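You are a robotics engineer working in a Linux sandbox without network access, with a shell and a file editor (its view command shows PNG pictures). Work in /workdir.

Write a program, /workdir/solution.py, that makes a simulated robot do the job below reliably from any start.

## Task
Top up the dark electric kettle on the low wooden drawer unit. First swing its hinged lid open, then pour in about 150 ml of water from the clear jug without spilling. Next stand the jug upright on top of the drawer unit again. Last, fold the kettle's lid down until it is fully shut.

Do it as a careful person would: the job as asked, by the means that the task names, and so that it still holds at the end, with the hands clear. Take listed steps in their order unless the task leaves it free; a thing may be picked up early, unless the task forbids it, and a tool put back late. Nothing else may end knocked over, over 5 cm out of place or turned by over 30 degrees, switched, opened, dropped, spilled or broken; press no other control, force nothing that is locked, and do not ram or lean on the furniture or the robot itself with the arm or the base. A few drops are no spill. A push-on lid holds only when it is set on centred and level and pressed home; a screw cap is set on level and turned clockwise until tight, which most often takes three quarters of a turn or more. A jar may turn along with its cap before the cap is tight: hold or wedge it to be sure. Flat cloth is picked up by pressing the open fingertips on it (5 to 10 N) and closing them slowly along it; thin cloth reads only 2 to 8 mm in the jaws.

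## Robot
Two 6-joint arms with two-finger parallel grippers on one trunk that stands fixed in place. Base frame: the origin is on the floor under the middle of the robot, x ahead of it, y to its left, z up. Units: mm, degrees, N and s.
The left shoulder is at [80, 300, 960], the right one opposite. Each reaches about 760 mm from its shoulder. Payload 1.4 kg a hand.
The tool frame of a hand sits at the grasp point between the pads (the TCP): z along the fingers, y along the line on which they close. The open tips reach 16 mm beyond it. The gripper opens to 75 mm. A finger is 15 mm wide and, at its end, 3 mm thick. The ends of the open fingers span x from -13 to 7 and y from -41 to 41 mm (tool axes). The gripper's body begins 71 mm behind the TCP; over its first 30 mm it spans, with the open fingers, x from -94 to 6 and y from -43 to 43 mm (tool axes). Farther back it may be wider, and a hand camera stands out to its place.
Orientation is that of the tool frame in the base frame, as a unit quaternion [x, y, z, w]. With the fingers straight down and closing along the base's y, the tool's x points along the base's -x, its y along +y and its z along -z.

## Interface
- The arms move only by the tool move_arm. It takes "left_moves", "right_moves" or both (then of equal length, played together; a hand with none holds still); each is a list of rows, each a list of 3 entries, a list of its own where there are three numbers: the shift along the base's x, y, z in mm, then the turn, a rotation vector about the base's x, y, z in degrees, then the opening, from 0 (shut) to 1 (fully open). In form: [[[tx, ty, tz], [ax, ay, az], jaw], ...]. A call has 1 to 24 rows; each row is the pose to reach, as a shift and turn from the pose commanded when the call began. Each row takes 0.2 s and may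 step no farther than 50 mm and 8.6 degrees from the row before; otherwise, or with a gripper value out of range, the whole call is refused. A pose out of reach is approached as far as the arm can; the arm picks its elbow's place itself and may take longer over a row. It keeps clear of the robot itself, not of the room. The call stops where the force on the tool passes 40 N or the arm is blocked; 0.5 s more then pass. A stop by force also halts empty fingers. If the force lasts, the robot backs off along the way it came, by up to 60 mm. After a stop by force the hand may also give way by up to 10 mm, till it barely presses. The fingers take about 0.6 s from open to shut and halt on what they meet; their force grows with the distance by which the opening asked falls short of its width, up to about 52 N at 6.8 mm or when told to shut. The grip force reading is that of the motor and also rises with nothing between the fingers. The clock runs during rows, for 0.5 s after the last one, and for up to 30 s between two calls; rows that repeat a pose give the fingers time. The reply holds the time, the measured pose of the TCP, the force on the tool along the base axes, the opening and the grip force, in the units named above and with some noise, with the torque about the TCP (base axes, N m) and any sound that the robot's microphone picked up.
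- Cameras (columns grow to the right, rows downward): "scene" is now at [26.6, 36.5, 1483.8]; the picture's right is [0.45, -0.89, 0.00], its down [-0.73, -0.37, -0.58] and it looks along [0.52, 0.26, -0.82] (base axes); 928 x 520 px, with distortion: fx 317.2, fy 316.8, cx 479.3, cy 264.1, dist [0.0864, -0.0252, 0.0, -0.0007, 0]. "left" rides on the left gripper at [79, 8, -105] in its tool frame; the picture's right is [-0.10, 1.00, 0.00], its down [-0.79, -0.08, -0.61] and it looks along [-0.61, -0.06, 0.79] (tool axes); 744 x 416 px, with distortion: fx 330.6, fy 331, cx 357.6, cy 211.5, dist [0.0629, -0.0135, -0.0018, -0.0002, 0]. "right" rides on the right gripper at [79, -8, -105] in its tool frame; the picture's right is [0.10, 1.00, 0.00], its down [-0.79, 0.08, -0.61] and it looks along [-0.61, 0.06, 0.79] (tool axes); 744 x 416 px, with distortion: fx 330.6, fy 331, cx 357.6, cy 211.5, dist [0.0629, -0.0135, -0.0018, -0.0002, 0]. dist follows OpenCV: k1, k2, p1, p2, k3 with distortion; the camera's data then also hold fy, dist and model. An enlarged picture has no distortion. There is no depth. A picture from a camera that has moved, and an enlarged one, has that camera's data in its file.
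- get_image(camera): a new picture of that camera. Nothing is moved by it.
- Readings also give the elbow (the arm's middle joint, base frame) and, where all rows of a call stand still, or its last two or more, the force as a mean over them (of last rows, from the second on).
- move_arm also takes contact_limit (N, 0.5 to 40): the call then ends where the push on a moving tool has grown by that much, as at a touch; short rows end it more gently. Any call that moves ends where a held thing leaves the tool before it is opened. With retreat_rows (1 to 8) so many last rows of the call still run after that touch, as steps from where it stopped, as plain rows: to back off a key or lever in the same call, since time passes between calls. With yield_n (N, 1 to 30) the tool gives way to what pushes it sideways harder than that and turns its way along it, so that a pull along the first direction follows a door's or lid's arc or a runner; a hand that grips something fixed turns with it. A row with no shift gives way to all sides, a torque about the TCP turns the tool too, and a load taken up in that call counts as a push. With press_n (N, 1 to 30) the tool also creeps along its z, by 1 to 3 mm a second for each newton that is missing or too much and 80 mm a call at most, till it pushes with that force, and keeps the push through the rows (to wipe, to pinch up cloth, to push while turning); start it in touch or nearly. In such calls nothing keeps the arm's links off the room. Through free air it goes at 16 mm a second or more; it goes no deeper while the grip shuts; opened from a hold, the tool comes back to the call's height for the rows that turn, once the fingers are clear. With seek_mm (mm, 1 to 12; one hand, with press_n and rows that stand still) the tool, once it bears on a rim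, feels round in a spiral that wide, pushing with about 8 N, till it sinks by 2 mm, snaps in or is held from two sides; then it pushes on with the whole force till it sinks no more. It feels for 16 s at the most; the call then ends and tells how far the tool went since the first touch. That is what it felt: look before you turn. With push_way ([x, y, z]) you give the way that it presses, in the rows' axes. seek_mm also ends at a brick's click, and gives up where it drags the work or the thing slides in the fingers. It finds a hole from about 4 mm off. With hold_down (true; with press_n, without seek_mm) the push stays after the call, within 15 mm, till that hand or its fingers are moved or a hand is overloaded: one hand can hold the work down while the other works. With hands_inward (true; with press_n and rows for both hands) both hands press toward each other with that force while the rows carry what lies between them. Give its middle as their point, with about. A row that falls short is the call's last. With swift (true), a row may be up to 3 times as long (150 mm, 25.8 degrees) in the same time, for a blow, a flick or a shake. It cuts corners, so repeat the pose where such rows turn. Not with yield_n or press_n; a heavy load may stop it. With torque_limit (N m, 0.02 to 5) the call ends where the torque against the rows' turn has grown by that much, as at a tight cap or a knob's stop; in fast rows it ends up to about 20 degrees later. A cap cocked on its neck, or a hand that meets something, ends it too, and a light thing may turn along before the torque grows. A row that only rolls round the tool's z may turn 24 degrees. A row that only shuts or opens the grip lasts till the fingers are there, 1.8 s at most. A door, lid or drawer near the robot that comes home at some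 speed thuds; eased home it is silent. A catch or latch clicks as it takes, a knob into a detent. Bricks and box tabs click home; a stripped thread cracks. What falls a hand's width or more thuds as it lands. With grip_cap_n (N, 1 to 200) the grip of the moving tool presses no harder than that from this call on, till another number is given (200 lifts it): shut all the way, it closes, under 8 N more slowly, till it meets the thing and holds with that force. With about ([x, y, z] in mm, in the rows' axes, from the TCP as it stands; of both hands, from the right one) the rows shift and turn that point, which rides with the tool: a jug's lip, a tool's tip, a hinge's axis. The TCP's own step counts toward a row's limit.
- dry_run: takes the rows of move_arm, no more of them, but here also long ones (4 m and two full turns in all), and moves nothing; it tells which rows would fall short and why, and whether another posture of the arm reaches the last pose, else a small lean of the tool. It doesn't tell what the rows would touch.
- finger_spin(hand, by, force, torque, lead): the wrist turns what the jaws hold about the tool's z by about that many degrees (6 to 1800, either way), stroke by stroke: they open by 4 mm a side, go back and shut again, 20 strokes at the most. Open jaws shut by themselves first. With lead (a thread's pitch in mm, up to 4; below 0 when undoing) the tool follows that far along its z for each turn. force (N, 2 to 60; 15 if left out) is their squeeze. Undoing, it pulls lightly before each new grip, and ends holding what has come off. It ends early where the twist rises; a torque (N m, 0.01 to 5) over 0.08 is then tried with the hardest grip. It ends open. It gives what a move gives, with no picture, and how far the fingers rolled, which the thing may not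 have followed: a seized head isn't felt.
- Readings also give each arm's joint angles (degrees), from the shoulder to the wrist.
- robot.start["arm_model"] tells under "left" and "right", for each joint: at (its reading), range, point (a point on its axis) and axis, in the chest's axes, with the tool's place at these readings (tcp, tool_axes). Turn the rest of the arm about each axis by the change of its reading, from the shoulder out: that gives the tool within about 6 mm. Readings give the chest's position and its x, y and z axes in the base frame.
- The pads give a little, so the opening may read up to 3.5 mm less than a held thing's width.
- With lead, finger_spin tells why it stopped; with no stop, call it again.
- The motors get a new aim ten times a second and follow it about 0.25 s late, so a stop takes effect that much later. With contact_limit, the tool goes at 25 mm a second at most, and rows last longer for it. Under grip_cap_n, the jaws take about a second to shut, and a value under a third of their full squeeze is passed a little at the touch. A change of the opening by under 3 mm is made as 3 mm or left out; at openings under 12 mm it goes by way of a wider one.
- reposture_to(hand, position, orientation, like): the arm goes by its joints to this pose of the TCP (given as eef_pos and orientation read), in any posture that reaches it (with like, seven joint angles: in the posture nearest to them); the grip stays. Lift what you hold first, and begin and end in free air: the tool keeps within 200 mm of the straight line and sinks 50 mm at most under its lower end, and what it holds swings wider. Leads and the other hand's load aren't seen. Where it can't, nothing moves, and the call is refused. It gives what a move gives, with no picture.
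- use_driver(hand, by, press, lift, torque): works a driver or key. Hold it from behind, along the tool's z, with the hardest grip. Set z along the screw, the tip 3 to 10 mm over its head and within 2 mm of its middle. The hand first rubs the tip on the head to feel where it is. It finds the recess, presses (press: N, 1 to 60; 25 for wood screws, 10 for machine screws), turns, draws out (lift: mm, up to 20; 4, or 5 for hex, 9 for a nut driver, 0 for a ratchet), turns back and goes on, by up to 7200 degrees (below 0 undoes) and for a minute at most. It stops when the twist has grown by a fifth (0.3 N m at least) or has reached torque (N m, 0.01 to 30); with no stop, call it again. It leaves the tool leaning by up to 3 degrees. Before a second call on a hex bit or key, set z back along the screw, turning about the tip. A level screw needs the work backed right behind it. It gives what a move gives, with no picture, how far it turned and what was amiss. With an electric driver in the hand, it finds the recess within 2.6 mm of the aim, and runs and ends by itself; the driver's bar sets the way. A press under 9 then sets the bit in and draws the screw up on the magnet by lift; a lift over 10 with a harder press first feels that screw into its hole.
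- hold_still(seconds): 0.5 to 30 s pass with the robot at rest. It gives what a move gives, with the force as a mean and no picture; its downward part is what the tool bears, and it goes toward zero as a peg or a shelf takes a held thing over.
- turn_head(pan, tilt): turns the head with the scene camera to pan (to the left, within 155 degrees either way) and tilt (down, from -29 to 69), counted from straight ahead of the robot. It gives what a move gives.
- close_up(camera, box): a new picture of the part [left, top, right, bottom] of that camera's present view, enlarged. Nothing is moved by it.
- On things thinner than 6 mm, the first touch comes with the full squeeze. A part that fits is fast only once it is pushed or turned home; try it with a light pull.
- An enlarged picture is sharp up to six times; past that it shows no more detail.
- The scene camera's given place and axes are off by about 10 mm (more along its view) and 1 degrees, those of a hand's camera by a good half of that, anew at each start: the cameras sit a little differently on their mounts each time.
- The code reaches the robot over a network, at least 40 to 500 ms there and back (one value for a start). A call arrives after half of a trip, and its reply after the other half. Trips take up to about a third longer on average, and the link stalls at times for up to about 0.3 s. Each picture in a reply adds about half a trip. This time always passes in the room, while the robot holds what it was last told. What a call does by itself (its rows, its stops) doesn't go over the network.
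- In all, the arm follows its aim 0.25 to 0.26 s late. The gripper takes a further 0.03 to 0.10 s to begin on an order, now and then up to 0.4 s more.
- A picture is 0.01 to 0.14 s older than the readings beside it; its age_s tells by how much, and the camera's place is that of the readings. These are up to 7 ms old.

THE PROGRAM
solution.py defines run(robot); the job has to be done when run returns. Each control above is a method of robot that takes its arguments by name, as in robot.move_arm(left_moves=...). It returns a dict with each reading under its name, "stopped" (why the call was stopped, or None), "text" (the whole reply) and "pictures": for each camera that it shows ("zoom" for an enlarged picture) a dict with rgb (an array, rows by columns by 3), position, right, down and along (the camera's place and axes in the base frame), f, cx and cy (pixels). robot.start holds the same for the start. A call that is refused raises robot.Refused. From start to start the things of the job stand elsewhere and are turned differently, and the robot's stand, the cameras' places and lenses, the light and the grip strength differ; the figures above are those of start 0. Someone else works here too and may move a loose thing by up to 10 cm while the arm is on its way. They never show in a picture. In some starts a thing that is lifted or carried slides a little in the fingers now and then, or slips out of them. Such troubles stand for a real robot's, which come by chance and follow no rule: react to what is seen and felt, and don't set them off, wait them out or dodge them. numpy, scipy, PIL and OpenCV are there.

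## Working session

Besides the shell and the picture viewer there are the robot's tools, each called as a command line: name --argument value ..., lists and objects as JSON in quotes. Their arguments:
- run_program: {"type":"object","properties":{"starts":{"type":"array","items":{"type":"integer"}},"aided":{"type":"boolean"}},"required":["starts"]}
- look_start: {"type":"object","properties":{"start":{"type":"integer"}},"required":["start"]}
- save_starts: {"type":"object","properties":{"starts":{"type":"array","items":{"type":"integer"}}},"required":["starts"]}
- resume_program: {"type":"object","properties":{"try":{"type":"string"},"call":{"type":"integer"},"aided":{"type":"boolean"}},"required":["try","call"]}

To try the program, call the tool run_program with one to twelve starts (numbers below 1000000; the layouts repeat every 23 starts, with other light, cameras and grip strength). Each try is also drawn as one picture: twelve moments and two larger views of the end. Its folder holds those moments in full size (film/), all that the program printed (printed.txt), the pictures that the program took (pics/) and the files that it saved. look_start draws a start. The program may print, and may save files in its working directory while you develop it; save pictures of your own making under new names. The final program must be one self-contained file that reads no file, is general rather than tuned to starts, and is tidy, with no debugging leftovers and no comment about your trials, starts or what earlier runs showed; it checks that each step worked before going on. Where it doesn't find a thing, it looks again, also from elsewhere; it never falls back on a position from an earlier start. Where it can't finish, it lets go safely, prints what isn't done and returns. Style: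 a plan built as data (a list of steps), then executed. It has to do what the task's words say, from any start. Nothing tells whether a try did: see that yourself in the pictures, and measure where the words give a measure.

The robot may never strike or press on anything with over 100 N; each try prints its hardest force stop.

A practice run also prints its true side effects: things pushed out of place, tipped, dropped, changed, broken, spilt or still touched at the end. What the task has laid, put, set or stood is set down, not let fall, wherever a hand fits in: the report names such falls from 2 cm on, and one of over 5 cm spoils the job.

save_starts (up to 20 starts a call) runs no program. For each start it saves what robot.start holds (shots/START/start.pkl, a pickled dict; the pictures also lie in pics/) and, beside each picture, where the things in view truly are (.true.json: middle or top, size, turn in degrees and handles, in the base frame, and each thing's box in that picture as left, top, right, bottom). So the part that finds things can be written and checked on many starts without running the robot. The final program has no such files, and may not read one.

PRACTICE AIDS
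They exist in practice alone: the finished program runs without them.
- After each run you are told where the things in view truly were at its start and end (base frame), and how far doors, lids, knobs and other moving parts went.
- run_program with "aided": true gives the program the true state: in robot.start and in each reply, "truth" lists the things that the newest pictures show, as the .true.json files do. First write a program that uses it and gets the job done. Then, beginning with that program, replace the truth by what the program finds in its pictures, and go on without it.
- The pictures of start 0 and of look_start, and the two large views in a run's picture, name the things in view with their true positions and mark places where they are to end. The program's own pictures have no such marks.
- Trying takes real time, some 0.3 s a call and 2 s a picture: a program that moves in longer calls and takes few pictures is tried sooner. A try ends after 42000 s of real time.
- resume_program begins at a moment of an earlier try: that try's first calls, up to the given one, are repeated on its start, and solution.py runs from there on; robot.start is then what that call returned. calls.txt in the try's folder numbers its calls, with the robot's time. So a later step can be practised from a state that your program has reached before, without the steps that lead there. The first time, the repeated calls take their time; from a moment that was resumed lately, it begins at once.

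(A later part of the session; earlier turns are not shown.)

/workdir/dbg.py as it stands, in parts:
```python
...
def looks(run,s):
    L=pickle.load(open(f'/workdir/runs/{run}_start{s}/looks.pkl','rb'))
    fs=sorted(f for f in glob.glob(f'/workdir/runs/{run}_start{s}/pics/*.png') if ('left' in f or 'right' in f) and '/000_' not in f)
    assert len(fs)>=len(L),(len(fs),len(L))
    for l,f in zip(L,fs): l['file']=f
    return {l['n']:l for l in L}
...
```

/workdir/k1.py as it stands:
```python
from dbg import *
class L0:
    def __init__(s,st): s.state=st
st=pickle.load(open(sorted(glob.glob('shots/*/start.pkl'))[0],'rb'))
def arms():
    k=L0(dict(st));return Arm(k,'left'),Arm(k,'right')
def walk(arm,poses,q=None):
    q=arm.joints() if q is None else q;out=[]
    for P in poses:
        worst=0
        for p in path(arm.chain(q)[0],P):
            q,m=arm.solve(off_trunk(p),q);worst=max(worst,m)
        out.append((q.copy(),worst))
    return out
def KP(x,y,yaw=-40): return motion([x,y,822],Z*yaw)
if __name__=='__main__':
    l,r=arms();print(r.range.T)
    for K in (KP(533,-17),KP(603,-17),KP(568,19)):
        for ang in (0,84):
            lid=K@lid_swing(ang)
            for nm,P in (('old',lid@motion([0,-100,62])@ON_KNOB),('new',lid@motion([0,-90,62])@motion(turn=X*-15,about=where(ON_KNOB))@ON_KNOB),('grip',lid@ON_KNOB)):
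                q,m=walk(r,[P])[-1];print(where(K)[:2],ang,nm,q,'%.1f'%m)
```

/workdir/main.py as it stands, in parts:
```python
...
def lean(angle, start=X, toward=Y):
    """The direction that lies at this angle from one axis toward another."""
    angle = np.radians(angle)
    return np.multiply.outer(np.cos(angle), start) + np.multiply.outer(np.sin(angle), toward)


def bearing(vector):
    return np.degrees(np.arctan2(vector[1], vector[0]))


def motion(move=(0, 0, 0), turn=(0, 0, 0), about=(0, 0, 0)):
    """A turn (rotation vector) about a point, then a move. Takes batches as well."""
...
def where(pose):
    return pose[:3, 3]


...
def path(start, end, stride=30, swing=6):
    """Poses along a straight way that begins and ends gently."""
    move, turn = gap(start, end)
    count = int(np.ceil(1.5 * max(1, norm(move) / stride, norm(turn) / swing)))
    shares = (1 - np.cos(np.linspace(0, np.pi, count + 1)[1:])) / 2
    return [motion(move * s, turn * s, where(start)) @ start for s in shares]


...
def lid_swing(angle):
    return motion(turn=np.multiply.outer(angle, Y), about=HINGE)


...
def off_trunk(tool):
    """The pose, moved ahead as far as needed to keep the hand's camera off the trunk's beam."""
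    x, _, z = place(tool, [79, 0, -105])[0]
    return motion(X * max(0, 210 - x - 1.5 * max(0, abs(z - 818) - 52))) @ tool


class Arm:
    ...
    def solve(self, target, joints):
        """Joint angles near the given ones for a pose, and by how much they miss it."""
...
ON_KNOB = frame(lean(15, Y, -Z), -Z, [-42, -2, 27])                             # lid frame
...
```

run_program --starts '[51,58,65,66,47,53,49,50]' --aided true

```text
start 51: the program ran to its end; ended at 226 s after 135 calls; force stops 0; side effects: none; picture: runs/032_start51/film.png
truly, at the start (base frame, mm): kettle lid middle [533.0, -17.0, 830.0], turned to -0.0 degrees (shut 0.0, open 85.0); water jug middle [425.0, 110.0, 660.0], turned -136.0 degrees; electric kettle middle [551.0, -32.0, 719.0], turned -40.0 degrees; pedestal top top [607.0, 49.0, 600.0], turned -45.0 degrees; tissue pack middle [590.0, 187.0, 761.0], turned -137.0 degrees; tissue pack middle [590.0, 187.0, 726.0], turned -133.0 degrees; tissue pack middle [590.0, 187.0, 691.0], turned -137.0 degrees; cup lid middle [700.0, -403.0, 894.0], turned -135.0 degrees; tissue pack middle [590.0, 187.0, 656.0], turned -133.0 degrees; clear tub middle [598.0, 202.0, 670.0], turned -135.0 degrees; takeaway cup middle [700.0, -403.0, 805.0], turned -135.0 degrees; tissue pack middle [590.0, 187.0, 621.0], turned -137.0 degrees; small card box middle [757.0, -304.0, 767.0], turned -105.0 degrees; pedestal key middle [550.0, -234.0, 538.0], turned -135.0 degrees; kettle switch middle [617.0, -88.0, 639.0], turned to 0.0 degrees (shut 0.0, open 14.0); pedestal lock middle [565.0, -222.0, 538.0], turned to 90.0 degrees (shut 0.0, open 90.0)
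truly, at the end (base frame, mm): kettle lid middle [534.0, -16.0, 830.0], turned to -0.0 degrees (shut 0.0, open 85.0); water jug middle [441.0, 90.0, 660.0], turned -134.0 degrees; electric kettle middle [551.0, -31.0, 719.0], turned -39.0 degrees; tissue pack middle [590.0, 187.0, 761.0], turned -137.0 degrees; tissue pack middle [590.0, 187.0, 726.0], turned -133.0 degrees; tissue pack middle [590.0, 187.0, 691.0], turned -137.0 degrees; cup lid middle [700.0, -403.0, 894.0], turned -135.0 degrees; tissue pack middle [590.0, 187.0, 656.0], turned -133.0 degrees; takeaway cup middle [700.0, -403.0, 805.0], turned -135.0 degrees; clear tub middle [598.0, 202.0, 670.0], turned -135.0 degrees; tissue pack middle [590.0, 187.0, 621.0], turned -137.0 degrees; small card box middle [757.0, -304.0, 767.0], turned -105.0 degrees
truly, parts that move: kettle lid turns from 0 (shut) to 85 (open) degrees: -0 at the start, -0 to 85 on the way, -0 at the end; kettle switch turns from 0 (shut) to 14 (open) degrees: 0 at the start, 0 to 0 on the way, 0 at the end; pedestal lock turns from 0 (shut) to 90 (open) degrees: 90 at the start, 90 to 90 on the way, 90 at the end; pedestal top drawer slides from 0 (shut) to 330 (open) mm: 0 at the start, 0 to 0 on the way, 0 at the end; desk lamp head turns from 0 (shut) to 60 (open) degrees: 48 at the start, 48 to 48 on the way, 48 at the end; desk lamp power button slides from 0 (shut) to 2 (open) mm: -0 at the start, -0 to -0 on the way, -0 at the end; pedestal middle drawer slides from 0 (shut) to 330 (open) mm: 0 at the start, 0 to 0 on the way, 0 at the end
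Done: about 155 ml poured, the jug stands, the lid is shut.

start 58: the program ran to its end; ended at 263 s after 133 calls; force stops 0; side effects: none; picture: runs/032_start58/film.png
truly, at the start (base frame, mm): kettle lid middle [533.0, -17.0, 830.0], turned to -0.0 degrees (shut 0.0, open 85.0); water jug middle [422.0, 113.0, 660.0], turned 47.0 degrees; electric kettle middle [551.0, -32.0, 719.0], turned -40.0 degrees; tissue pack middle [590.0, 187.0, 761.0], turned -137.0 degrees; tissue pack middle [590.0, 187.0, 726.0], turned -133.0 degrees; tissue pack middle [590.0, 187.0, 691.0], turned -137.0 degrees; tissue pack middle [590.0, 187.0, 656.0], turned -133.0 degrees; cup lid middle [700.0, -403.0, 894.0], turned -135.0 degrees; clear tub middle [598.0, 202.0, 670.0], turned -135.0 degrees; takeaway cup middle [700.0, -403.0, 805.0], turned -135.0 degrees; tissue pack middle [590.0, 187.0, 621.0], turned -137.0 degrees; small card box middle [757.0, -304.0, 767.0], turned -105.0 degrees; pedestal key middle [550.0, -234.0, 538.0], turned -135.0 degrees; pedestal lock middle [565.0, -222.0, 538.0], turned to 90.0 degrees (shut 0.0, open 90.0); kettle switch middle [617.0, -88.0, 639.0], turned to 0.0 degrees (shut 0.0, open 14.0); kettle base middle [534.0, -18.0, 611.0], turned -40.0 degrees
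truly, at the end (base frame, mm): kettle lid middle [534.0, -17.0, 830.0], turned to -0.0 degrees (shut 0.0, open 85.0); water jug middle [434.0, 100.0, 660.0], turned 47.0 degrees; electric kettle middle [551.0, -31.0, 719.0], turned -39.0 degrees; tissue pack middle [590.0, 187.0, 761.0], turned -137.0 degrees; tissue pack middle [590.0, 187.0, 726.0], turned -133.0 degrees; tissue pack middle [590.0, 187.0, 691.0], turned -137.0 degrees; cup lid middle [700.0, -403.0, 894.0], turned -135.0 degrees; tissue pack middle [590.0, 187.0, 656.0], turned -133.0 degrees; clear tub middle [598.0, 202.0, 670.0], turned -135.0 degrees; takeaway cup middle [700.0, -403.0, 805.0], turned -135.0 degrees; tissue pack middle [590.0, 187.0, 621.0], turned -137.0 degrees; small card box middle [757.0, -304.0, 767.0], turned -105.0 degrees
truly, parts that move: kettle lid turns from 0 (shut) to 85 (open) degrees: -0 at the start, -0 to 85 on the way, -0 at the end; pedestal lock turns from 0 (shut) to 90 (open) degrees: 90 at the start, 90 to 90 on the way, 90 at the end; kettle switch turns from 0 (shut) to 14 (open) degrees: 0 at the start, 0 to 0 on the way, 0 at the end; pedestal top drawer slides from 0 (shut) to 330 (open) mm: 0 at the start, 0 to 0 on the way, 0 at the end; desk lamp head turns from 0 (shut) to 60 (open) degrees: 48 at the start, 48 to 48 on the way, 48 at the end; desk lamp power button slides from 0 (shut) to 2 (open) mm: -0 at the start, -0 to -0 on the way, -0 at the end; pedestal middle drawer slides from 0 (shut) to 330 (open) mm: 0 at the start, 0 to 0 on the way, 0 at the end
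Done: about 155 ml poured, the jug stands, the lid is shut.

start 65: the program ran to its end; ended at 197 s after 114 calls; force stops 0; side effects: none; picture: runs/032_start65/film.png
truly, at the start (base frame, mm): kettle lid middle [603.0, -17.0, 830.0], turned to -0.0 degrees (shut 0.0, open 85.0); water jug middle [441.0, 64.0, 660.0], turned -136.0 degrees; electric kettle middle [621.0, -32.0, 719.0], turned -40.0 degrees; tissue pack middle [661.0, 187.0, 761.0], turned -137.0 degrees; tissue pack middle [661.0, 187.0, 726.0], turned -133.0 degrees; tissue pack middle [661.0, 187.0, 691.0], turned -137.0 degrees; tissue pack middle [661.0, 187.0, 656.0], turned -133.0 degrees; clear tub middle [668.0, 202.0, 670.0], turned -135.0 degrees; cup lid middle [771.0, -403.0, 894.0], turned -135.0 degrees; takeaway cup middle [771.0, -403.0, 805.0], turned -135.0 degrees; pedestal key middle [621.0, -234.0, 538.0], turned -135.0 degrees; pedestal lock middle [636.0, -222.0, 538.0], turned to 90.0 degrees (shut 0.0, open 90.0); kettle base middle [605.0, -18.0, 611.0], turned -40.0 degrees; small card box middle [827.0, -304.0, 767.0], turned -105.0 degrees
truly, at the end (base frame, mm): kettle lid middle [656.0, -54.0, 895.0], turned to 84.5 degrees (shut 0.0, open 85.0); water jug middle [467.0, 50.0, 660.0], turned -131.0 degrees; electric kettle middle [623.0, -31.0, 719.0], turned -35.0 degrees; takeaway cup middle [771.0, -403.0, 805.0], turned -135.0 degrees; small card box middle [827.0, -304.0, 767.0], turned -105.0 degrees; desk lamp head middle [965.0, -188.0, 1045.0], turned to 48.0 degrees (shut 0.0, open 60.0); tissue pack middle [661.0, 187.0, 761.0], turned -137.0 degrees; desk lamp power button middle [955.0, -198.0, 746.0], slid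 to -0.0 (shut 0.0, open 2.0); tissue pack middle [661.0, 187.0, 726.0], turned -133.0 degrees; desk lamp middle [986.0, -166.0, 912.0], turned -45.0 degrees; pedestal key middle [621.0, -234.0, 538.0], turned -135.0 degrees; pedestal lock middle [636.0, -222.0, 538.0], turned to 90.0 degrees (shut 0.0, open 90.0); tissue pack middle [661.0, 187.0, 691.0], turned -137.0 degrees; kettle base middle [605.0, -18.0, 611.0], turned -39.0 degrees; mint tin middle [983.0, -389.0, 732.0], turned -65.0 degrees; tissue pack middle [661.0, 187.0, 656.0], turned -133.0 degrees
truly, parts that move: kettle lid turns from 0 (shut) to 85 (open) degrees: -0 at the start, -0 to 85 on the way, 84.5 at the end; pedestal lock turns from 0 (shut) to 90 (open) degrees: 90 at the start, 90 to 90 on the way, 90 at the end; pedestal top drawer slides from 0 (shut) to 330 (open) mm: 0 at the start, 0 to 0 on the way, 0 at the end; desk lamp head turns from 0 (shut) to 60 (open) degrees: 48 at the start, 48 to 48 on the way, 48 at the end; desk lamp power button slides from 0 (shut) to 2 (open) mm: -0 at the start, -0 to -0 on the way, -0 at the end; pedestal middle drawer slides from 0 (shut) to 330 (open) mm: 0 at the start, 0 to 0 on the way, 0 at the end
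Setback: a pose is out of the right arm's reach.
Setback: a pose is out of the right arm's reach.
Setback: a pose is out of the right arm's reach.
Setback: a pose is out of the right arm's reach.
Stopped, as the hands could not be cleared. Not done: shut the lid.

start 66: the program ran to its end; ended at 265 s after 167 calls; force stops 0; side effects: none; picture: runs/032_start66/film.png
truly, at the start (base frame, mm): kettle lid middle [603.0, -17.0, 830.0], turned to -0.0 degrees (shut 0.0, open 85.0); water jug middle [490.0, 105.0, 660.0], turned -129.0 degrees; electric kettle middle [621.0, -32.0, 719.0], turned -40.0 degrees; tissue pack middle [661.0, 187.0, 761.0], turned -137.0 degrees; tissue pack middle [661.0, 187.0, 726.0], turned -133.0 degrees; tissue pack middle [661.0, 187.0, 691.0], turned -137.0 degrees; tissue pack middle [661.0, 187.0, 656.0], turned -133.0 degrees; clear tub middle [668.0, 202.0, 670.0], turned -135.0 degrees; cup lid middle [771.0, -403.0, 894.0], turned -135.0 degrees; tissue pack middle [661.0, 187.0, 621.0], turned -137.0 degrees; takeaway cup middle [771.0, -403.0, 805.0], turned -135.0 degrees; pedestal key middle [621.0, -234.0, 538.0], turned -135.0 degrees; pedestal lock middle [636.0, -222.0, 538.0], turned to 90.0 degrees (shut 0.0, open 90.0); kettle switch middle [688.0, -88.0, 639.0], turned to 0.0 degrees (shut 0.0, open 14.0); small card box middle [827.0, -304.0, 767.0], turned -105.0 degrees; kettle base middle [605.0, -18.0, 611.0], turned -40.0 degrees
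truly, at the end (base frame, mm): kettle lid middle [604.0, -17.0, 830.0], turned to -0.0 degrees (shut 0.0, open 85.0); water jug middle [506.0, 90.0, 660.0], turned -127.0 degrees; electric kettle middle [621.0, -32.0, 719.0], turned -39.0 degrees; tissue pack middle [661.0, 187.0, 761.0], turned -137.0 degrees; tissue pack middle [661.0, 187.0, 726.0], turned -133.0 degrees; tissue pack middle [661.0, 187.0, 691.0], turned -137.0 degrees; tissue pack middle [661.0, 187.0, 656.0], turned -133.0 degrees; clear tub middle [668.0, 202.0, 670.0], turned -135.0 degrees; cup lid middle [771.0, -403.0, 894.0], turned -135.0 degrees; tissue pack middle [661.0, 187.0, 621.0], turned -137.0 degrees; takeaway cup middle [771.0, -403.0, 805.0], turned -135.0 degrees
truly, parts that move: kettle lid turns from 0 (shut) to 85 (open) degrees: -0 at the start, -0 to 85 on the way, -0 at the end; pedestal lock turns from 0 (shut) to 90 (open) degrees: 90 at the start, 90 to 90 on the way, 90 at the end; kettle switch turns from 0 (shut) to 14 (open) degrees: 0 at the start, 0 to 0 on the way, 0 at the end; pedestal top drawer slides from 0 (shut) to 330 (open) mm: 0 at the start, 0 to 0 on the way, 0 at the end; desk lamp head turns from 0 (shut) to 60 (open) degrees: 48 at the start, 48 to 48 on the way, 48 at the end; desk lamp power button slides from 0 (shut) to 2 (open) mm: -0 at the start, -0 to -0 on the way, -0 at the end; pedestal middle drawer slides from 0 (shut) to 330 (open) mm: 0 at the start, 0 to 0 on the way, 0 at the end
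Setback: the fingers missed the lid's knob.
Done: about 155 ml poured, the jug stands, the lid is shut.

start 47: the program ran to its end; ended at 249 s after 143 calls; force stops 0; side effects: none; picture: runs/032_start47/film.png
truly, at the start (base frame, mm): kettle lid middle [603.0, -17.0, 830.0], turned to -0.0 degrees (shut 0.0, open 85.0); water jug middle [459.0, 77.0, 660.0], turned -139.0 degrees; electric kettle middle [621.0, -32.0, 719.0], turned -40.0 degrees; tissue pack middle [661.0, 187.0, 761.0], turned -137.0 degrees; tissue pack middle [661.0, 187.0, 726.0], turned -133.0 degrees; tissue pack middle [661.0, 187.0, 691.0], turned -137.0 degrees; tissue pack middle [661.0, 187.0, 656.0], turned -133.0 degrees; clear tub middle [668.0, 202.0, 670.0], turned -135.0 degrees; cup lid middle [771.0, -403.0, 894.0], turned -135.0 degrees; takeaway cup middle [771.0, -403.0, 805.0], turned -135.0 degrees; pedestal key middle [621.0, -234.0, 538.0], turned -135.0 degrees; pedestal lock middle [636.0, -222.0, 538.0], turned to 90.0 degrees (shut 0.0, open 90.0); kettle switch middle [688.0, -88.0, 639.0], turned to 0.0 degrees (shut 0.0, open 14.0); small card box middle [827.0, -304.0, 767.0], turned -105.0 degrees; kettle base middle [605.0, -18.0, 611.0], turned -40.0 degrees
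truly, at the end (base frame, mm): kettle lid middle [603.0, -16.0, 830.0], turned to -0.0 degrees (shut 0.0, open 85.0); water jug middle [479.0, 63.0, 660.0], turned -137.0 degrees; electric kettle middle [621.0, -32.0, 720.0], turned -40.0 degrees; tissue pack middle [661.0, 187.0, 761.0], turned -137.0 degrees; tissue pack middle [661.0, 187.0, 726.0], turned -133.0 degrees; tissue pack middle [661.0, 187.0, 691.0], turned -137.0 degrees; tissue pack middle [661.0, 187.0, 656.0], turned -133.0 degrees; clear tub middle [668.0, 202.0, 670.0], turned -135.0 degrees; cup lid middle [771.0, -403.0, 894.0], turned -135.0 degrees
truly, parts that move: kettle lid turns from 0 (shut) to 85 (open) degrees: -0 at the start, -0 to 83.6 on the way, -0 at the end; pedestal lock turns from 0 (shut) to 90 (open) degrees: 90 at the start, 90 to 90 on the way, 90 at the end; kettle switch turns from 0 (shut) to 14 (open) degrees: 0 at the start, 0 to 0 on the way, 0 at the end; pedestal top drawer slides from 0 (shut) to 330 (open) mm: 0 at the start, 0 to 0 on the way, 0 at the end; desk lamp head turns from 0 (shut) to 60 (open) degrees: 48 at the start, 48 to 48 on the way, 48 at the end; desk lamp power button slides from 0 (shut) to 2 (open) mm: -0 at the start, -0 to -0 on the way, -0 at the end; pedestal middle drawer slides from 0 (shut) to 330 (open) mm: 0 at the start, 0 to 0 on the way, 0 at the end
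Done: about 148 ml poured, the jug stands, the lid is shut.

start 53: the program ran to its end; ended at 230 s after 156 calls; force stops 0; side effects: none; picture: runs/032_start53/film.png
truly, at the start (base frame, mm): kettle lid middle [568.0, 19.0, 830.0], turned to -0.0 degrees (shut 0.0, open 85.0); water jug middle [431.0, 117.0, 660.0], turned 40.0 degrees; electric kettle middle [586.0, 4.0, 719.0], turned -40.0 degrees; tissue pack middle [626.0, 223.0, 761.0], turned -137.0 degrees; tissue pack middle [626.0, 223.0, 726.0], turned -133.0 degrees; tissue pack middle [626.0, 223.0, 691.0], turned -137.0 degrees; tissue pack middle [626.0, 223.0, 656.0], turned -133.0 degrees; clear tub middle [633.0, 237.0, 670.0], turned -135.0 degrees; cup lid middle [735.0, -368.0, 894.0], turned -135.0 degrees; takeaway cup middle [735.0, -368.0, 805.0], turned -135.0 degrees; tissue pack middle [626.0, 223.0, 621.0], turned -137.0 degrees; pedestal key middle [586.0, -199.0, 538.0], turned -135.0 degrees; small card box middle [792.0, -269.0, 767.0], turned -105.0 degrees; pedestal lock middle [601.0, -187.0, 538.0], turned to 90.0 degrees (shut 0.0, open 90.0); kettle base middle [569.0, 18.0, 611.0], turned -40.0 degrees
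truly, at the end (base frame, mm): kettle lid middle [569.0, 18.0, 830.0], turned to -0.0 degrees (shut 0.0, open 85.0); water jug middle [453.0, 110.0, 660.0], turned 38.0 degrees; electric kettle middle [586.0, 4.0, 719.0], turned -39.0 degrees; tissue pack middle [626.0, 223.0, 761.0], turned -137.0 degrees; tissue pack middle [626.0, 223.0, 726.0], turned -133.0 degrees; tissue pack middle [626.0, 223.0, 691.0], turned -137.0 degrees; cup lid middle [735.0, -368.0, 894.0], turned -135.0 degrees; tissue pack middle [626.0, 223.0, 656.0], turned -133.0 degrees; takeaway cup middle [735.0, -368.0, 805.0], turned -135.0 degrees; clear tub middle [633.0, 237.0, 670.0], turned -135.0 degrees; tissue pack middle [626.0, 223.0, 621.0], turned -137.0 degrees
truly, parts that move: kettle lid turns from 0 (shut) to 85 (open) degrees: -0 at the start, -0 to 85 on the way, -0 at the end; pedestal lock turns from 0 (shut) to 90 (open) degrees: 90 at the start, 90 to 90 on the way, 90 at the end; kettle switch turns from 0 (shut) to 14 (open) degrees: 0 at the start, 0 to 0 on the way, 0 at the end; pedestal top drawer slides from 0 (shut) to 330 (open) mm: 0 at the start, 0 to 0 on the way, 0 at the end; desk lamp head turns from 0 (shut) to 60 (open) degrees: 48 at the start, 48 to 48 on the way, 48 at the end; desk lamp power button slides from 0 (shut) to 2 (open) mm: -0 at the start, -0 to -0 on the way, -0 at the end; pedestal middle drawer slides from 0 (shut) to 330 (open) mm: 0 at the start, 0 to 0 on the way, 0 at the end
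Done: about 153 ml poured, the jug stands, the lid is shut.

start 49: the program ran to its end; ended at 238 s after 133 calls; force stops 0; side effects: none; picture: runs/032_start49/film.png
truly, at the start (base frame, mm): kettle lid middle [533.0, -17.0, 830.0], turned to -0.0 degrees (shut 0.0, open 85.0); water jug middle [367.0, 57.0, 660.0], turned -127.0 degrees; electric kettle middle [551.0, -32.0, 719.0], turned -40.0 degrees; pedestal top top [607.0, 49.0, 600.0], turned -45.0 degrees; tissue pack middle [590.0, 187.0, 761.0], turned -137.0 degrees; tissue pack middle [590.0, 187.0, 726.0], turned -133.0 degrees; tissue pack middle [590.0, 187.0, 691.0], turned -137.0 degrees; cup lid middle [700.0, -403.0, 894.0], turned -135.0 degrees; tissue pack middle [590.0, 187.0, 656.0], turned -133.0 degrees; clear tub middle [598.0, 202.0, 670.0], turned -135.0 degrees; takeaway cup middle [700.0, -403.0, 805.0], turned -135.0 degrees; tissue pack middle [590.0, 187.0, 621.0], turned -137.0 degrees; small card box middle [757.0, -304.0, 767.0], turned -105.0 degrees; pedestal key middle [550.0, -234.0, 538.0], turned -135.0 degrees; pedestal lock middle [565.0, -222.0, 538.0], turned to 90.0 degrees (shut 0.0, open 90.0); kettle switch middle [617.0, -88.0, 639.0], turned to 0.0 degrees (shut 0.0, open 14.0)
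truly, at the end (base frame, mm): kettle lid middle [533.0, -16.0, 830.0], turned to -0.0 degrees (shut 0.0, open 85.0); water jug middle [397.0, 44.0, 660.0], turned -121.0 degrees; electric kettle middle [551.0, -31.0, 719.0], turned -39.0 degrees; tissue pack middle [590.0, 187.0, 761.0], turned -137.0 degrees; tissue pack middle [590.0, 187.0, 726.0], turned -133.0 degrees; tissue pack middle [590.0, 187.0, 691.0], turned -137.0 degrees; cup lid middle [700.0, -403.0, 894.0], turned -135.0 degrees; tissue pack middle [590.0, 187.0, 656.0], turned -133.0 degrees; clear tub middle [598.0, 202.0, 670.0], turned -135.0 degrees; takeaway cup middle [700.0, -403.0, 805.0], turned -135.0 degrees; tissue pack middle [590.0, 187.0, 621.0], turned -137.0 degrees; small card box middle [757.0, -304.0, 767.0], turned -105.0 degrees
truly, parts that move: kettle lid turns from 0 (shut) to 85 (open) degrees: -0 at the start, -0 to 85 on the way, -0 at the end; pedestal lock turns from 0 (shut) to 90 (open) degrees: 90 at the start, 90 to 90 on the way, 90 at the end; kettle switch turns from 0 (shut) to 14 (open) degrees: 0 at the start, 0 to 0 on the way, 0 at the end; pedestal top drawer slides from 0 (shut) to 330 (open) mm: 0 at the start, 0 to 0 on the way, 0 at the end; desk lamp head turns from 0 (shut) to 60 (open) degrees: 48 at the start, 48 to 48 on the way, 48 at the end; desk lamp power button slides from 0 (shut) to 2 (open) mm: -0 at the start, -0 to -0 on the way, -0 at the end; pedestal middle drawer slides from 0 (shut) to 330 (open) mm: 0 at the start, 0 to 0 on the way, 0 at the end
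Done: about 158 ml poured, the jug stands, the lid is shut.

start 50: the program ran to its end; ended at 242 s after 138 calls; force stops 0; side effects: none; picture: runs/032_start50/film.png
truly, at the start (base frame, mm): kettle lid middle [533.0, -17.0, 830.0], turned to -0.0 degrees (shut 0.0, open 85.0); water jug middle [403.0, 97.0, 660.0], turned 57.0 degrees; electric kettle middle [551.0, -32.0, 719.0], turned -40.0 degrees; tissue pack middle [590.0, 187.0, 761.0], turned -137.0 degrees; tissue pack middle [590.0, 187.0, 726.0], turned -133.0 degrees; tissue pack middle [590.0, 187.0, 691.0], turned -137.0 degrees; cup lid middle [700.0, -403.0, 894.0], turned -135.0 degrees; tissue pack middle [590.0, 187.0, 656.0], turned -133.0 degrees; clear tub middle [598.0, 202.0, 670.0], turned -135.0 degrees; takeaway cup middle [700.0, -403.0, 805.0], turned -135.0 degrees; tissue pack middle [590.0, 187.0, 621.0], turned -137.0 degrees; small card box middle [757.0, -304.0, 767.0], turned -105.0 degrees; pedestal key middle [550.0, -234.0, 538.0], turned -135.0 degrees; pedestal lock middle [565.0, -222.0, 538.0], turned to 90.0 degrees (shut 0.0, open 90.0); kettle base middle [534.0, -18.0, 611.0], turned -40.0 degrees
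truly, at the end (base frame, mm): kettle lid middle [534.0, -17.0, 830.0], turned to -0.0 degrees (shut 0.0, open 85.0); water jug middle [432.0, 84.0, 660.0], turned 55.0 degrees; electric kettle middle [551.0, -32.0, 719.0], turned -40.0 degrees; pedestal top top [607.0, 49.0, 600.0], turned -45.0 degrees; tissue pack middle [590.0, 187.0, 761.0], turned -137.0 degrees; tissue pack middle [590.0, 187.0, 726.0], turned -133.0 degrees; cup lid middle [700.0, -403.0, 894.0], turned -135.0 degrees; tissue pack middle [590.0, 187.0, 691.0], turned -137.0 degrees; takeaway cup middle [700.0, -403.0, 805.0], turned -135.0 degrees; tissue pack middle [590.0, 187.0, 656.0], turned -133.0 degrees; clear tub middle [598.0, 202.0, 670.0], turned -135.0 degrees; tissue pack middle [590.0, 187.0, 621.0], turned -137.0 degrees; small card box middle [757.0, -304.0, 767.0], turned -105.0 degrees
truly, parts that move: kettle lid turns from 0 (shut) to 85 (open) degrees: -0 at the start, -0 to 85 on the way, -0 at the end; pedestal lock turns from 0 (shut) to 90 (open) degrees: 90 at the start, 90 to 90 on the way, 90 at the end; pedestal top drawer slides from 0 (shut) to 330 (open) mm: 0 at the start, 0 to 0 on the way, 0 at the end; desk lamp head turns from 0 (shut) to 60 (open) degrees: 48 at the start, 48 to 48 on the way, 48 at the end; desk lamp power button slides from 0 (shut) to 2 (open) mm: -0 at the start, -0 to -0 on the way, -0 at the end; pedestal middle drawer slides from 0 (shut) to 330 (open) mm: 0 at the start, 0 to 0 on the way, 0 at the end
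Done: about 152 ml poured, the jug stands, the lid is shut.
```

```bash
cd /workdir && python sl.py 032 | sed -E 's/\[V[0-9.]+ \.(0[0-9]|1[0-3])\] //g'
```

```text
47: (lid 0.2/-0.0) K.41 K.42 k.61 L.49 k.60 pop13 (lid 82.5/83.6) [V219.0 .49] j.39 j.31 j.31 j.30 j.26 j.29 j.31 <tilt 70.8/70> j.31 [V101.3 .27] <tilt 73.8/73> j.30 [V68.3 .21] j.26 j.29 slidez0.8r-2.1 [V70.6 .48] (lid 82.4/83.5) k.63 L.55 k.67 press14 (lid -0.3/-0.0)
49: (lid 0.3/-0.0) K.48 K.43 k.58 L.56 k.63 pop5 (lid 82.2/85.0) [V268.4 .46] j.42 j.28 j.31 j.31 j.21 j.30 j.31 <tilt 65.5/66> j.32 [V139.5 .41] <tilt 67.8/68> j.29 [V112.9 .34] j.22 j.30 slidez4.4r-0.5 [V110.3 .36] (lid 82.3/85.0) k.65 L.56 k.66 press16 (lid 0.1/-0.0)
50: (lid 0.2/-0.0) K.43 K.38 k.51 L.46 k.55 pop10 (lid 81.4/83.7) [V204.0 .52] j.37 j.25 j.29 j.28 j.21 j.26 j.24 <tilt 72.5/72> j.24 [V76.2 .20] <tilt 75.4/75> j.22 [V48.2 .15] j.21 j.28 slidez4.5r0.4 [V51.9 .46] (lid 81.3/83.7) k.64 L.55 k.64 press16 (lid 0.1/-0.0)
51: (lid 0.3/-0.0) K.45 K.41 k.62 L.62 k.67 pop5 (lid 81.4/83.8) [V213.1 .45] j.32 j.25 j.25 j.25 j.23 j.26 j.29 <tilt 71.1/72> j.30 [V82.8 .20] <tilt 73.7/75> j.29 [V54.0 .16] j.23 j.26 slidez1.0r-0.9 [V57.6 .38] (lid 84.0/83.8) k.66 L.63 k.65 press18 (lid 0.2/-0.0)
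53: (lid 0.1/-0.0) K.43 K.40 k.61 L.55 k.62 pop10 (lid 84.4/84.6) [V268.1 .43] j.39 j.26 j.29 j.27 j.20 j.29 j.30 <tilt 65.5/66> j.28 [V146.2 .30] <tilt 68.1/68> j.28 [V116.2 .25] j.22 j.28 slidez2.5r0.2 [V114.8 .41] (lid 84.6/84.5) k.79 L.64 k.74 press18 (lid 0.2/-0.0)
58: (lid 0.3/-0.0) K.37 K.36 k.69 L.65 k.69 pop7 (lid 85.0/85.0) [V235.2 .46] j.31 j.19 j.26 j.28 j.19 j.23 j.22 <tilt 68.5/69> j.21 [V110.6 .16] <tilt 71.5/72> j.21 [V77.1 .16] j.19 j.28 slidez2.2r-2.2 [V80.3 .40] (lid 82.1/84.9) k.76 L.61 k.71 press16 (lid 0.3/-0.0)
65: (lid -0.3/-0.0) K.36 K.37 k.72 L.64 k.70 pop7 (lid 85.1/84.6) [V268.0 .47] j.37 j.25 j.26 j.25 j.19 j.17 j.23 <tilt 65.4/66> j.24 [V125.5 .18] <tilt 67.1/67> j.23 [V120.4 .19] j.20 j.24 slidez2.8r-0.1 [V123.2 .43] (lid 84.8/84.5) k.68 L.62 
      !![grip_knob] a pose is out of the right arm's reach
      
      !![clear_hands] a pose is out of the right arm's reach
      
      !![clear_hands] a pose is out of the right arm's reach
      
      !![clear_hands] a pose is out of the right arm's reach
     
66: (lid 0.3/-0.0) K.40 K.38 k.64 L.42 k.57 pop10 (lid 84.5/85.0) [V253.2 .49] j.30 j.24 j.27 j.24 j.20 j.27 j.27 <tilt 66.8/67> j.27 [V130.1 .28] <tilt 69.7/70> j.28 [V90.5 .15] j.22 j.24 slidez4.1r0.0 [V98.3 .42] (lid 80.7/84.9) k.59 L.58 k.66 
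      !![grip_knob] the fingers missed the lid's knob
      (lid 76.8/81.7) k.55 L.39 k.60 press18 (lid 0.0/-0.0)
```

```bash
cd /workdir; for s in 65 66; do echo == $s; grep -v "fit round\|fit shape" runs/032_start$s/log.txt | awk '/>> raise_lid/,/<< clear_hands/' | sed 's/ J [0-9].*y-1[0-9.]*//' | cut -c1-200;  grep -v "fit round\|fit shape" runs/032_start$s/log.txt | sed -n '/>> lid_is_shut/,$p' | sed 's/ J [0-9].*y-1[0-9.]*//' | cut -c1-200 | head -34; done
```

```text
== 65
>> raise_lid #39
   #40 t60.3 r n7 P 580.6 3.4 871.4 F -2.0 -1.6 -1.7 w14.6 | lid 16.2 K 623.0 -31.0 720.0 t1 y-37.0
   #41 t64.6 r n18 P 672.1 -62.5 934.8 F -10.6 -0.8 2.3 w14.6 | lid 85.0 K 623.0 -31.0 719.0 t1 y-35.0
<< raise_lid None lid -0.3 V None offL 11.6 -18.7 -0.9 offR -2.0 -20.4 -3.2 skew -2.6 1.9 1.1 |  lid 85.0 K 623.0 -31.0 719.0 t1 y-35.0
>> clear_hands #41
   #42 t66.4 r n6 P 672.1 -61.1 935.3 F -2.0 0.8 0.0 w14.6 | lid 85.0 K 623.0 -31.0 719.0 t1 y-35.0
   #43 t68.7 r n7 P 672.0 -60.9 935.3 F -0.1 -0.3 -0.1 w37.7 | lid 85.0 K 623.0 -31.0 719.0 t1 y-35.0
   #44 t70.8 r n7 P 655.2 -147.7 933.7 F 6.2 0.3 -2.6 w37.7 | lid 84.6 K 623.0 -31.0 719.0 t1 y-35.0
   #45 t75.9 r n22 P 357.0 -299.1 946.0 F 8.1 -1.0 1.3 w74.6 | lid 84.6 K 623.0 -31.0 719.0 t1 y-35.0
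<< clear_hands None lid -0.3 V None offL 11.6 -18.7 -0.9 offR -2.0 -20.4 -3.2 skew -2.6 1.9 1.1 |  lid 84.6 K 623.0 -31.0 719.0 t1 y-35.0
>> lid_is_shut #107
<< lid_is_shut False lid 84.8 V 123.2 offL 11.6 -18.7 -0.9 offR -2.0 -20.4 -3.2 skew -1.0 1.2 1.4 |  lid 84.5 K 623.0 -31.0 719.0 t1 y-35.0
>> grip_knob #110
   #111 t192.0 r n23 P 655.2 -171.7 938.5 F -7.4 -0.1 1.5 w74.6 | lid 84.5 K 623.0 -31.0 719.0 t1 y-35.0
   look #112 right
   knob sc 0.68 shift 0.0 0.0 3.0
   fit lid_shape sc 0.62 move 5.1 9.2 -0.1 turn -0.3 0.6 1.6
!! a pose is out of the right arm's reach
>> clear_hands #112
   #113 t194.5 r n6 P 655.1 -171.8 939.2 F 0.3 -0.4 -1.3 w41.5 | lid 84.5 K 623.0 -31.0 719.0 t1 y-35.0
   #114 t196.6 r n7 P 647.2 -259.7 943.5 F -13.9 4.0 0.5 w41.5 | lid 84.5 K 623.0 -31.0 719.0 t1 y-35.0
!! a pose is out of the right arm's reach
>> clear_hands #114
!! a pose is out of the right arm's reach
>> clear_hands #114
!! a pose is out of the right arm's reach
== 66
>> raise_lid #45
   #46 t64.0 r n7 P 569.1 9.0 890.3 F -0.7 0.9 -3.0 w14.7 | lid 14.1 K 621.0 -32.0 720.0 t1 y-40.0
   #47 t68.2 r n18 P 651.3 -63.1 951.4 F -8.1 -1.5 3.4 w14.7 | lid 85.0 K 621.0 -32.0 719.0 t1 y-41.0
<< raise_lid None lid 0.3 V None offL -2.1 -15.3 2.3 offR 0.2 -1.4 9.1 skew 4.2 -0.4 0.8 |  lid 85.0 K 621.0 -32.0 719.0 t1 y-41.0
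>> clear_hands #47
   #48 t70.0 r n6 P 651.0 -61.9 952.7 F 5.2 1.2 0.4 w14.7 | lid 85.0 K 621.0 -32.0 719.0 t1 y-41.0
   #49 t72.7 r n7 P 650.6 -61.7 953.0 F -2.6 -1.4 0.4 w37.8 | lid 85.0 K 621.0 -32.0 719.0 t1 y-41.0
   #50 t74.8 r n7 P 628.3 -147.0 946.2 F 8.1 1.4 -2.8 w37.8 | lid 85.0 K 621.0 -32.0 719.0 t1 y-41.0
   #51 t79.8 r n22 P 351.8 -303.2 944.3 F 4.3 -0.9 0.6 w74.8 | lid 85.0 K 621.0 -32.0 719.0 t1 y-41.0
<< clear_hands None lid 0.3 V None offL -2.1 -15.3 2.3 offR 0.2 -1.4 9.1 skew 4.2 -0.4 0.8 |  lid 85.0 K 621.0 -32.0 719.0 t1 y-41.0
>> lid_is_shut #120
<< lid_is_shut False lid 80.7 V 98.3 offL -2.1 -15.3 2.3 offR 0.2 -1.4 9.1 skew 5.1 -0.7 0.6 |  lid 84.9 K 621.0 -32.0 719.0 t1 y-41.0
>> grip_knob #123
   #124 t197.2 r n22 P 621.8 -163.5 947.0 F -9.1 -0.2 1.8 w74.8 | lid 84.9 K 621.0 -32.0 719.0 t1 y-41.0
   #125 t198.2 r n2 P 622.3 -162.5 949.7 F 1.0 -0.6 0.6 w74.8 | lid 84.9 K 621.0 -32.0 719.0 t1 y-41.0
   look #126 right
   knob sc 0.59 shift -10.8 0.0 7.8
   fit lid_shape sc 0.58 move -15.3 -19.7 -0.1 turn 3.3 0.8 -1.1
   #127 t200.2 r n4 P 646.0 -130.1 959.4 F -8.7 -0.4 1.4 w41.8 | lid 84.9 K 621.0 -32.0 719.0 t1 y-41.0
   look #128 right
   knob sc 0.66 shift -0.6 0.0 -1.2
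   #129 t202.2 r n6 P 635.0 -83.2 950.7 F 7.0 0.3 -1.7 w41.8 | lid 84.9 K 621.0 -32.0 719.0 t1 y-41.0
   #130 t203.2 r n2 P 633.8 -83.3 952.1 F 6.6 0.7 -1.8 w41.8 | lid 84.7 K 621.0 -32.0 719.0 t1 y-41.0
   #131 t204.3 r n2 P 633.8 -83.5 953.5 F -0.3 -0.3 -1.8 w41.8 | lid 84.7 K 621.0 -32.0 719.0 t1 y-41.0
   #132 t205.5 r n3 P 630.0 -79.7 953.9 F 6.7 0.0 -1.6 w41.8 | lid 83.0 K 621.0 -32.0 719.0 t1 y-41.0
   #133 t207.9 r n7 P 629.2 -79.9 955.2 F 3.8 0.0 -1.5 w0.0 | lid 82.3 K 621.0 -32.0 719.0 t1 y-41.0
!! the fingers missed the lid's knob
>> clear_hands #133
   #134 t209.8 r n6 P 629.3 -80.4 954.9 F 1.7 0.2 -0.2 w0.0 | lid 82.3 K 621.0 -32.0 719.0 t1 y-41.0
   #135 t211.8 r n7 P 604.8 -165.5 961.6 F 1.5 0.5 -3.4 w0.0 | lid 81.7 K 621.0 -32.0 719.0 t1 y-41.0
   #136 t216.7 r n21 P 356.8 -303.2 946.7 F 3.1 -0.4 0.8 w75.0 | lid 81.7 K 621.0 -32.0 719.0 t1 y-41.0
<< clear_hands None lid 80.7 V 98.3 offL -2.1 -15.3 2.3 offR 0.2 -1.4 9.1 skew 5.1 -0.7 0.6 |  lid 81.7 K 621.0 -32.0 719.0 t1 y-41.0
>> lid_is_shut #136
<< lid_is_shut False lid 76.8 V 98.3 offL -2.1 -15.3 2.3 offR 0.2 -1.4 9.1 skew 5.1 -0.7 0.6 |  lid 81.7 K 621.0 -32.0 719.0 t1 y-41.0
>> grip_knob #139
   #140 t225.3 r n22 P 620.8 -156.9 960.7 F 1.2 -0.9 1.6 w75.0 | lid 81.7 K 621.0 -32.0 719.0 t1 y-41.0
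   #141 t226.4 r n2 P 620.1 -156.7 954.0 F -6.1 -0.8 0.5 w75.0 | lid 81.7 K 621.0 -32.0 719.0 t1 y-41.0
   look #142 right
   knob sc 0.55 shift -7.8 0.0 9.0
   fit lid_shape sc 0.39 move -5.9 -7.2 0.1 turn 0.9 0.8 0.6
   #143 t228.5 r n5 P 651.7 -110.1 960.0 F -11.5 -0.7 1.4 w40.9 | lid 81.7 K 621.0 -32.0 719.0 t1 y-41.0
   #144 t229.6 r n2 P 654.8 -110.1 963.0 F -2.0 -0.7 -1.7 w40.9 | lid 81.7 K 621.0 -32.0 719.0 t1 y-41.0
   look #145 right
   knob sc 0.60 shift -3.0 0.0 0.0
```

```bash
cd /workdir && python - <<'E'
from dbg import *
for run,s in (('032',65),('032',66),('032',47),('029',43),('032',53)):
    for n,l in looks(run,s).items():
        if l['side']=='right': print(s,n,l['q'],where(l['tool']),'K',where(l['kettle']),'%.0f'%bearing(l['kettle'][:3,0]),l['offset'])
from k1 import arms
print(arms()[1].range.T)
E
```

```text
65 10 [ 23.   28.5 100.8   2.1  66.5 -19.4] [517.8 -47.8 897.8] K [610.9   5.  820.8] -37 [0. 0. 0.]
65 11 [ 23.   28.5 100.8   2.1  66.5 -19.4] [517.8 -47.8 897.8] K [610.9   5.  820.8] -37 [0. 0. 0.]
65 14 [ 23.   37.5 103.8 -27.5  61.7 -12.4] [556.3 -12.8 885. ] K [610.9   5.  820.8] -37 [0. 0. 0.]
65 112 [ -4.2  75.2  44.7 -21.9  12.6  77.3] [ 655.2 -171.7  938.5] K [611.9   4.6 818.5] -37 [ -2.  -20.4  -3.2]
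66 11 [ 24.   22.4 109.6  -2.   69.6 -16.1] [493.5 -56.2 902. ] K [587.5  -8.8 820.9] -40 [0. 0. 0.]
66 12 [ 24.   22.4 109.6  -2.   69.6 -16.1] [493.5 -56.2 902. ] K [587.5  -8.8 820.9] -40 [0. 0. 0.]
66 15 [ 24.9  31.7 107.3 -26.3  66.9  -9.1] [542.9 -10.7 910.9] K [587.5  -8.8 820.9] -40 [0. 0. 0.]
66 126 [ -3.4  60.6  68.3 -26.   16.   69.6] [ 622.3 -162.5  949.7] K [592.5  -8.3 815.6] -41 [ 0.2 -1.4  9.1]
66 128 [ -0.1  65.4  57.5 -23.4  19.9  72.9] [ 646.  -130.1  959.4] K [592.5  -8.3 815.6] -41 [ 0.2 -1.4  9.1]
66 142 [ -2.8  59.9  64.9 -15.7  15.   59.3] [ 620.1 -156.7  954. ] K [592.7  -8.5 816. ] -39 [ 0.2 -1.4  9.1]
66 145 [  2.   67.9  49.1 -14.8  21.3  65.8] [ 654.8 -110.1  963. ] K [592.7  -8.5 816. ] -39 [ 0.2 -1.4  9.1]
47 10 [ 22.1  22.4 106.    2.5  68.3 -17.4] [503.7 -66.4 914.6] K [598.8 -18.  835.3] -40 [0. 0. 0.]
47 11 [ 22.1  22.4 106.    2.5  68.3 -17.4] [503.7 -66.4 914.6] K [598.8 -18.  835.3] -40 [0. 0. 0.]
47 13 [ 24.1  31.2 110.2 -28.1  66.1  -9.6] [536.9 -19.8 901.7] K [598.8 -18.  835.3] -40 [0. 0. 0.]
47 117 [ -4.8  62.7  68.8 -30.8  16.4  72.7] [ 627.1 -176.   935.7] K [611.6 -16.2 819. ] -42 [-13.2  -2.9  -7.9]
47 120 [  0.5  67.5  56.  -27.6  21.7  77.1] [ 654.1 -124.5  956.7] K [611.6 -16.2 819. ] -42 [-13.2  -2.9  -7.9]
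43 10 [ 22.8  21.7 107.1   2.1  68.2 -17. ] [497.  -62.6 914.2] K [591.3 -13.8 834.9] -40 [0. 0. 0.]
43 12 [ 21.5  17.2 113.4  -8.1  64.8 -14.3] [496.8 -62.6 939.4] K [591.3 -13.8 834.9] -40 [0. 0. 0.]
43 14 [ 22.5  21.9 107.2   2.   67.9 -17.3] [497.2 -64.1 912.2] K [591.3 -13.8 834.9] -40 [0. 0. 0.]
43 18 [ 24.7  34.4 103.1 -24.4  66.2  -9.6] [555.2  -6.3 907.8] K [591.3 -13.8 834.9] -40 [0. 0. 0.]
43 127 [ -2.9  64.7  56.1 -16.1  15.3  65.5] [ 639.6 -158.1  961.2] K [596.  -13.5 830.5] -39 [10.2  7.1  3.5]
43 130 [ 2.  79.7 28.1 -6.1 20.8 69.4] [ 674.3 -108.   955. ] K [596.  -13.5 830.5] -39 [10.2  7.1  3.5]
53 12 [ 28.2  17.8 113.5  -1.8  71.9 -14. ] [462.8 -37.3 912.3] K [556.6  11.3 831.4] -39 [0. 0. 0.]
53 13 [ 28.2  17.8 113.5  -1.8  71.9 -14. ] [462.8 -37.3 912.3] K [556.6  11.3 831.4] -39 [0. 0. 0.]
53 16 [ 30.6  28.3 110.8 -27.   70.9  -7.4] [509.1  22.  917.9] K [556.6  11.3 831.4] -39 [0. 0. 0.]
53 131 [ -0.7  57.9  76.1 -37.9  17.9  79.1] [ 606.2 -135.1  955.5] K [564.1  12.3 821.4] -39 [ 1.8  9.1 13.1]
53 134 [  4.8  63.9  64.8 -33.9  23.6  80.4] [629.2 -81.7 953.3] K [564.1  12.3 821.4] -39 [ 1.8  9.1 13.1]
[[-148.  -88.   14.  -88.    2. -118.]
 [ 173.  118.  175.   88.  178.  118.]]
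```

```bash
cd /workdir && cat > q1.py <<'E'
from dbg import *
import re,os
for d in sorted(glob.glob('runs/0*_start*')):
    run,s=re.match(r'runs/(\d+)_start(\d+)',d).groups()
    if int(run)<27 or not os.path.exists(d+'/log.txt'): continue
    step='';phase=0;o=[];rel=None;last=None
    for x in open(d+'/log.txt'):
        x=x.strip();w=x.split()
        if x.startswith('>>'):
            prev,step=step,w[1]
            if step=='lid_is_shut': phase=1
        if x.startswith('#') and w[2]=='r':
            last=np.array(w[5:8],float)
            if step=='clear_hands' and prev=='raise_lid' and rel is None: rel=last
        if x.startswith('knob'): o.append('k(%s,%s)'%(w[4],w[6]))
        if x.startswith('fit lid_shape'): dy=np.array(w[5:8],float)@lean(52);o.append('L%+.0f'%dy)
        if x.startswith(('<< grip_knob','!! the fingers missed the lid')):
            if phase: e=(last-rel)@lean(52);o.append('final%+.0f guess%+.0f'%(e,e-dy))
            o.append('|')
    print(run,s,*o)
E
python q1.py
```

```text
027 10 k(-6.6,10.2) L+3 k(-4.2,-0.6) | k(6.0,6.6) L+10 k(-1.8,-1.8) final+14 guess+4 |
027 11 k(0.0,0.0) L-1 k(-2.4,0.6) | k(0.6,6.0) L+5 k(-1.8,-0.6) final+2 guess-2 |
027 12 k(-9.6,7.8) L-1 k(1.8,0.6) | k(-6.6,9.0) L+2 k(0.0,2.4) final-1 guess-3 |
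027 8 k(-16.2,-10.2) L-21 k(1.8,0.0) | k(-3.6,-3.6) L+6 k(-0.6,1.2) final+4 guess-1 |
029 39 k(9.6,-22.2) L-18 k(3.6,-1.2) | k(-3.6,-5.4) L-18 k(1.2,2.4) final-12 guess+6 |
029 40 k(-9.0,27.6) L+4 k(2.4,-1.2) | k(-4.2,-7.8) L-17 k(-1.2,2.4) final-8 guess+9 |
029 41 k(16.2,-36.6) L-8 k(1.2,1.2) | k(-8.4,6.0) L+12 k(-3.6,-0.6) final+7 guess-4 |
029 42 k(-1.2,-16.8) L-4 k(-0.6,0.0) |
029 43 k(8.4,6.0) L+12 k(-6.0,0.0) | k(5.4,6.6) L-4 k(-1.8,4.8) final-1 guess+3 |
029 44 k(-16.2,-13.8) L-8 k(0.6,1.2) | k(0.0,3.0) L+9 k(-1.8,0.6) final+4 guess-4 |
029 45 k(-9.0,-7.8) L+8 k(2.4,-1.2) | k(-3.6,2.4) L-5 k(0.0,1.2) final-1 guess+3 |
030 28 k(-10.8,28.8) L+15 k(-1.8,0.6) | k(15.6,0.0) L+0 k(-1.2,-4.2) final-1 guess-2 |
030 31 k(1.2,-13.2) L-8 k(3.0,2.4) | k(-6.0,-3.0) L+5 k(0.6,2.4) final+3 guess-1 |
030 35 k(-8.4,-20.4) L-8 k(4.8,-1.2) | k(-6.0,4.8) L+2 k(-0.6,1.8) final+3 guess+1 |
030 42 k(-1.2,-16.8) L-5 k(-1.2,0.0) |
031 42 k(-1.2,-16.2) L-3 k(-2.4,-0.6) |
032 47 k(-6.0,-7.2) L-10 k(-3.6,-4.2) | k(-22.2,-1.2) L-11 k(-1.2,-0.6) final-0 guess+11 |
032 49 k(3.6,-5.4) L+14 k(0.0,1.2) | k(-5.4,-1.2) L-4 k(-0.6,1.2) final+1 guess+5 |
032 50 k(-1.8,18.6) L+7 k(-4.2,-0.6) | k(2.4,-7.8) L-4 k(-3.0,0.0) final+8 guess+12 |
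032 51 k(1.2,16.2) L-0 k(-3.6,-1.2) | k(6.6,-11.4) L-3 k(-1.2,-1.8) final-2 guess+1 |
032 53 k(-3.0,17.4) L+10 k(-2.4,-3.6) | k(1.2,-7.2) L-9 k(-1.2,4.8) final-2 guess+8 |
032 58 k(11.4,-4.2) L+1 k(3.0,1.8) | k(-10.2,4.2) L-2 k(0.0,1.8) final+0 guess+3 |
032 65 k(10.2,-9.0) L-19 k(-0.0,0.6) | k(0.0,3.0) L+10
032 66 k(7.8,17.4) L-2 k(-7.2,-10.8) | k(-10.8,7.8) L-25 k(-0.6,-1.2) final-28 guess-3 | k(-7.8,9.0) L-9 k(-3.0,0.0) final-8 guess+1 |
```

```bash
cd /workdir && cat > k5.py <<'E'
from k1 import *
l,r=arms()
L=looks('032',65)[112]
lid=motion(L['offset'])@L['kettle']@lid_swing(84.8)
for nm,ld in (('guess',lid@motion([0,0,3])),('fit',motion([5.1,9.2,0])@lid@motion([0,0,3]))):
    o=walk(r,[ld@motion([0,-28,42],-X*6,where(ON_KNOB))@ON_KNOB,ld@motion([0,0,3])@ON_KNOB],L['q'])
    print(nm,*['%s %.0f'%(q,m) for q,m in o])
print(r.points,r.axes,where(r.tool))
P=L['tool']@motion(ON_KNOB[:3,:3].T@[0,-80,40])
q,m=walk(r,[P],L['q'])[0];print(q,m)
for p in path(P,r.park,36,7):
    q,m=r.solve(off_trunk(p),q);print(q,'%.0f'%m)
E
python k5.py
```

```text
guess [  1.4  89.6  16.  -10.5  18.9  80.3] 103 [  6.   78.2  41.6 -26.9  28.5  82.5] 0
fit [  2.2  89.7  16.  -11.4  20.5  81. ] 105 [  6.8  81.2  35.3 -23.7  29.3  82.6] 0
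[[  59.9 -300.   919. ]
 [  79.9 -300.1  959.9]
 [ 198.8 -300.8 1195.6]
 [ 440.8 -302.3 1124.3]
 [ 480.3 -302.5 1050.3]
 [ 440.8 -302.5 1015. ]] [[ 0.  0.  1.]
 [ 0.  1.  0.]
 [ 0.  1.  0.]
 [ 0.  1.  0.]
 [-1.  0.  0.]
 [-0. -0. -1.]] [ 396.7 -303.4  884.1]
[-12.8  78.1  33.1   2.6   4.3  61.3] 0.021486891623919004
[-12.9  79.3  28.5  13.    4.5  54.3] 0
[-13.   85.4  16.   35.    5.3  42.1] 2
[-13.2  81.9  16.   44.9   7.3  31.8] 6
[-13.4  79.4  16.   59.8  10.7  19.1] 84
[-13.6  77.3  16.   70.6  15.    9.9] 82
[-13.8  75.4  16.   79.8  20.1   2.2] 77
[-13.8  73.7  16.4  86.   25.9  -3.1] 4
[-13.5  64.7  30.2  83.9  32.3  -6.2] 0
[-13.   55.2  44.8  79.1  39.1  -6.8] 0
[-12.3  47.9  54.8  76.2  46.   -6.9] 0
[-11.2  41.5  63.   74.2  53.   -6.7] 0
[-9.9 35.9 69.9 72.6 59.8 -6.1] 0
[-8.4 31.  75.9 71.5 66.3 -5.4] 0
[-6.8 26.7 81.  70.6 72.2 -4.5] 0
[-5.1 23.2 85.3 70.1 77.5 -3.6] 0
[-3.6 20.3 88.8 69.7 82.  -2.6] 0
[-2.2 18.2 91.6 69.5 85.7 -1.7] 0
[-1.2 16.6 93.5 69.4 88.3 -1. ] 0
[-0.5 15.7 94.7 69.4 89.9 -0.5] 0
[-0.3 15.4 95.1 69.4 90.5 -0.3] 0
```

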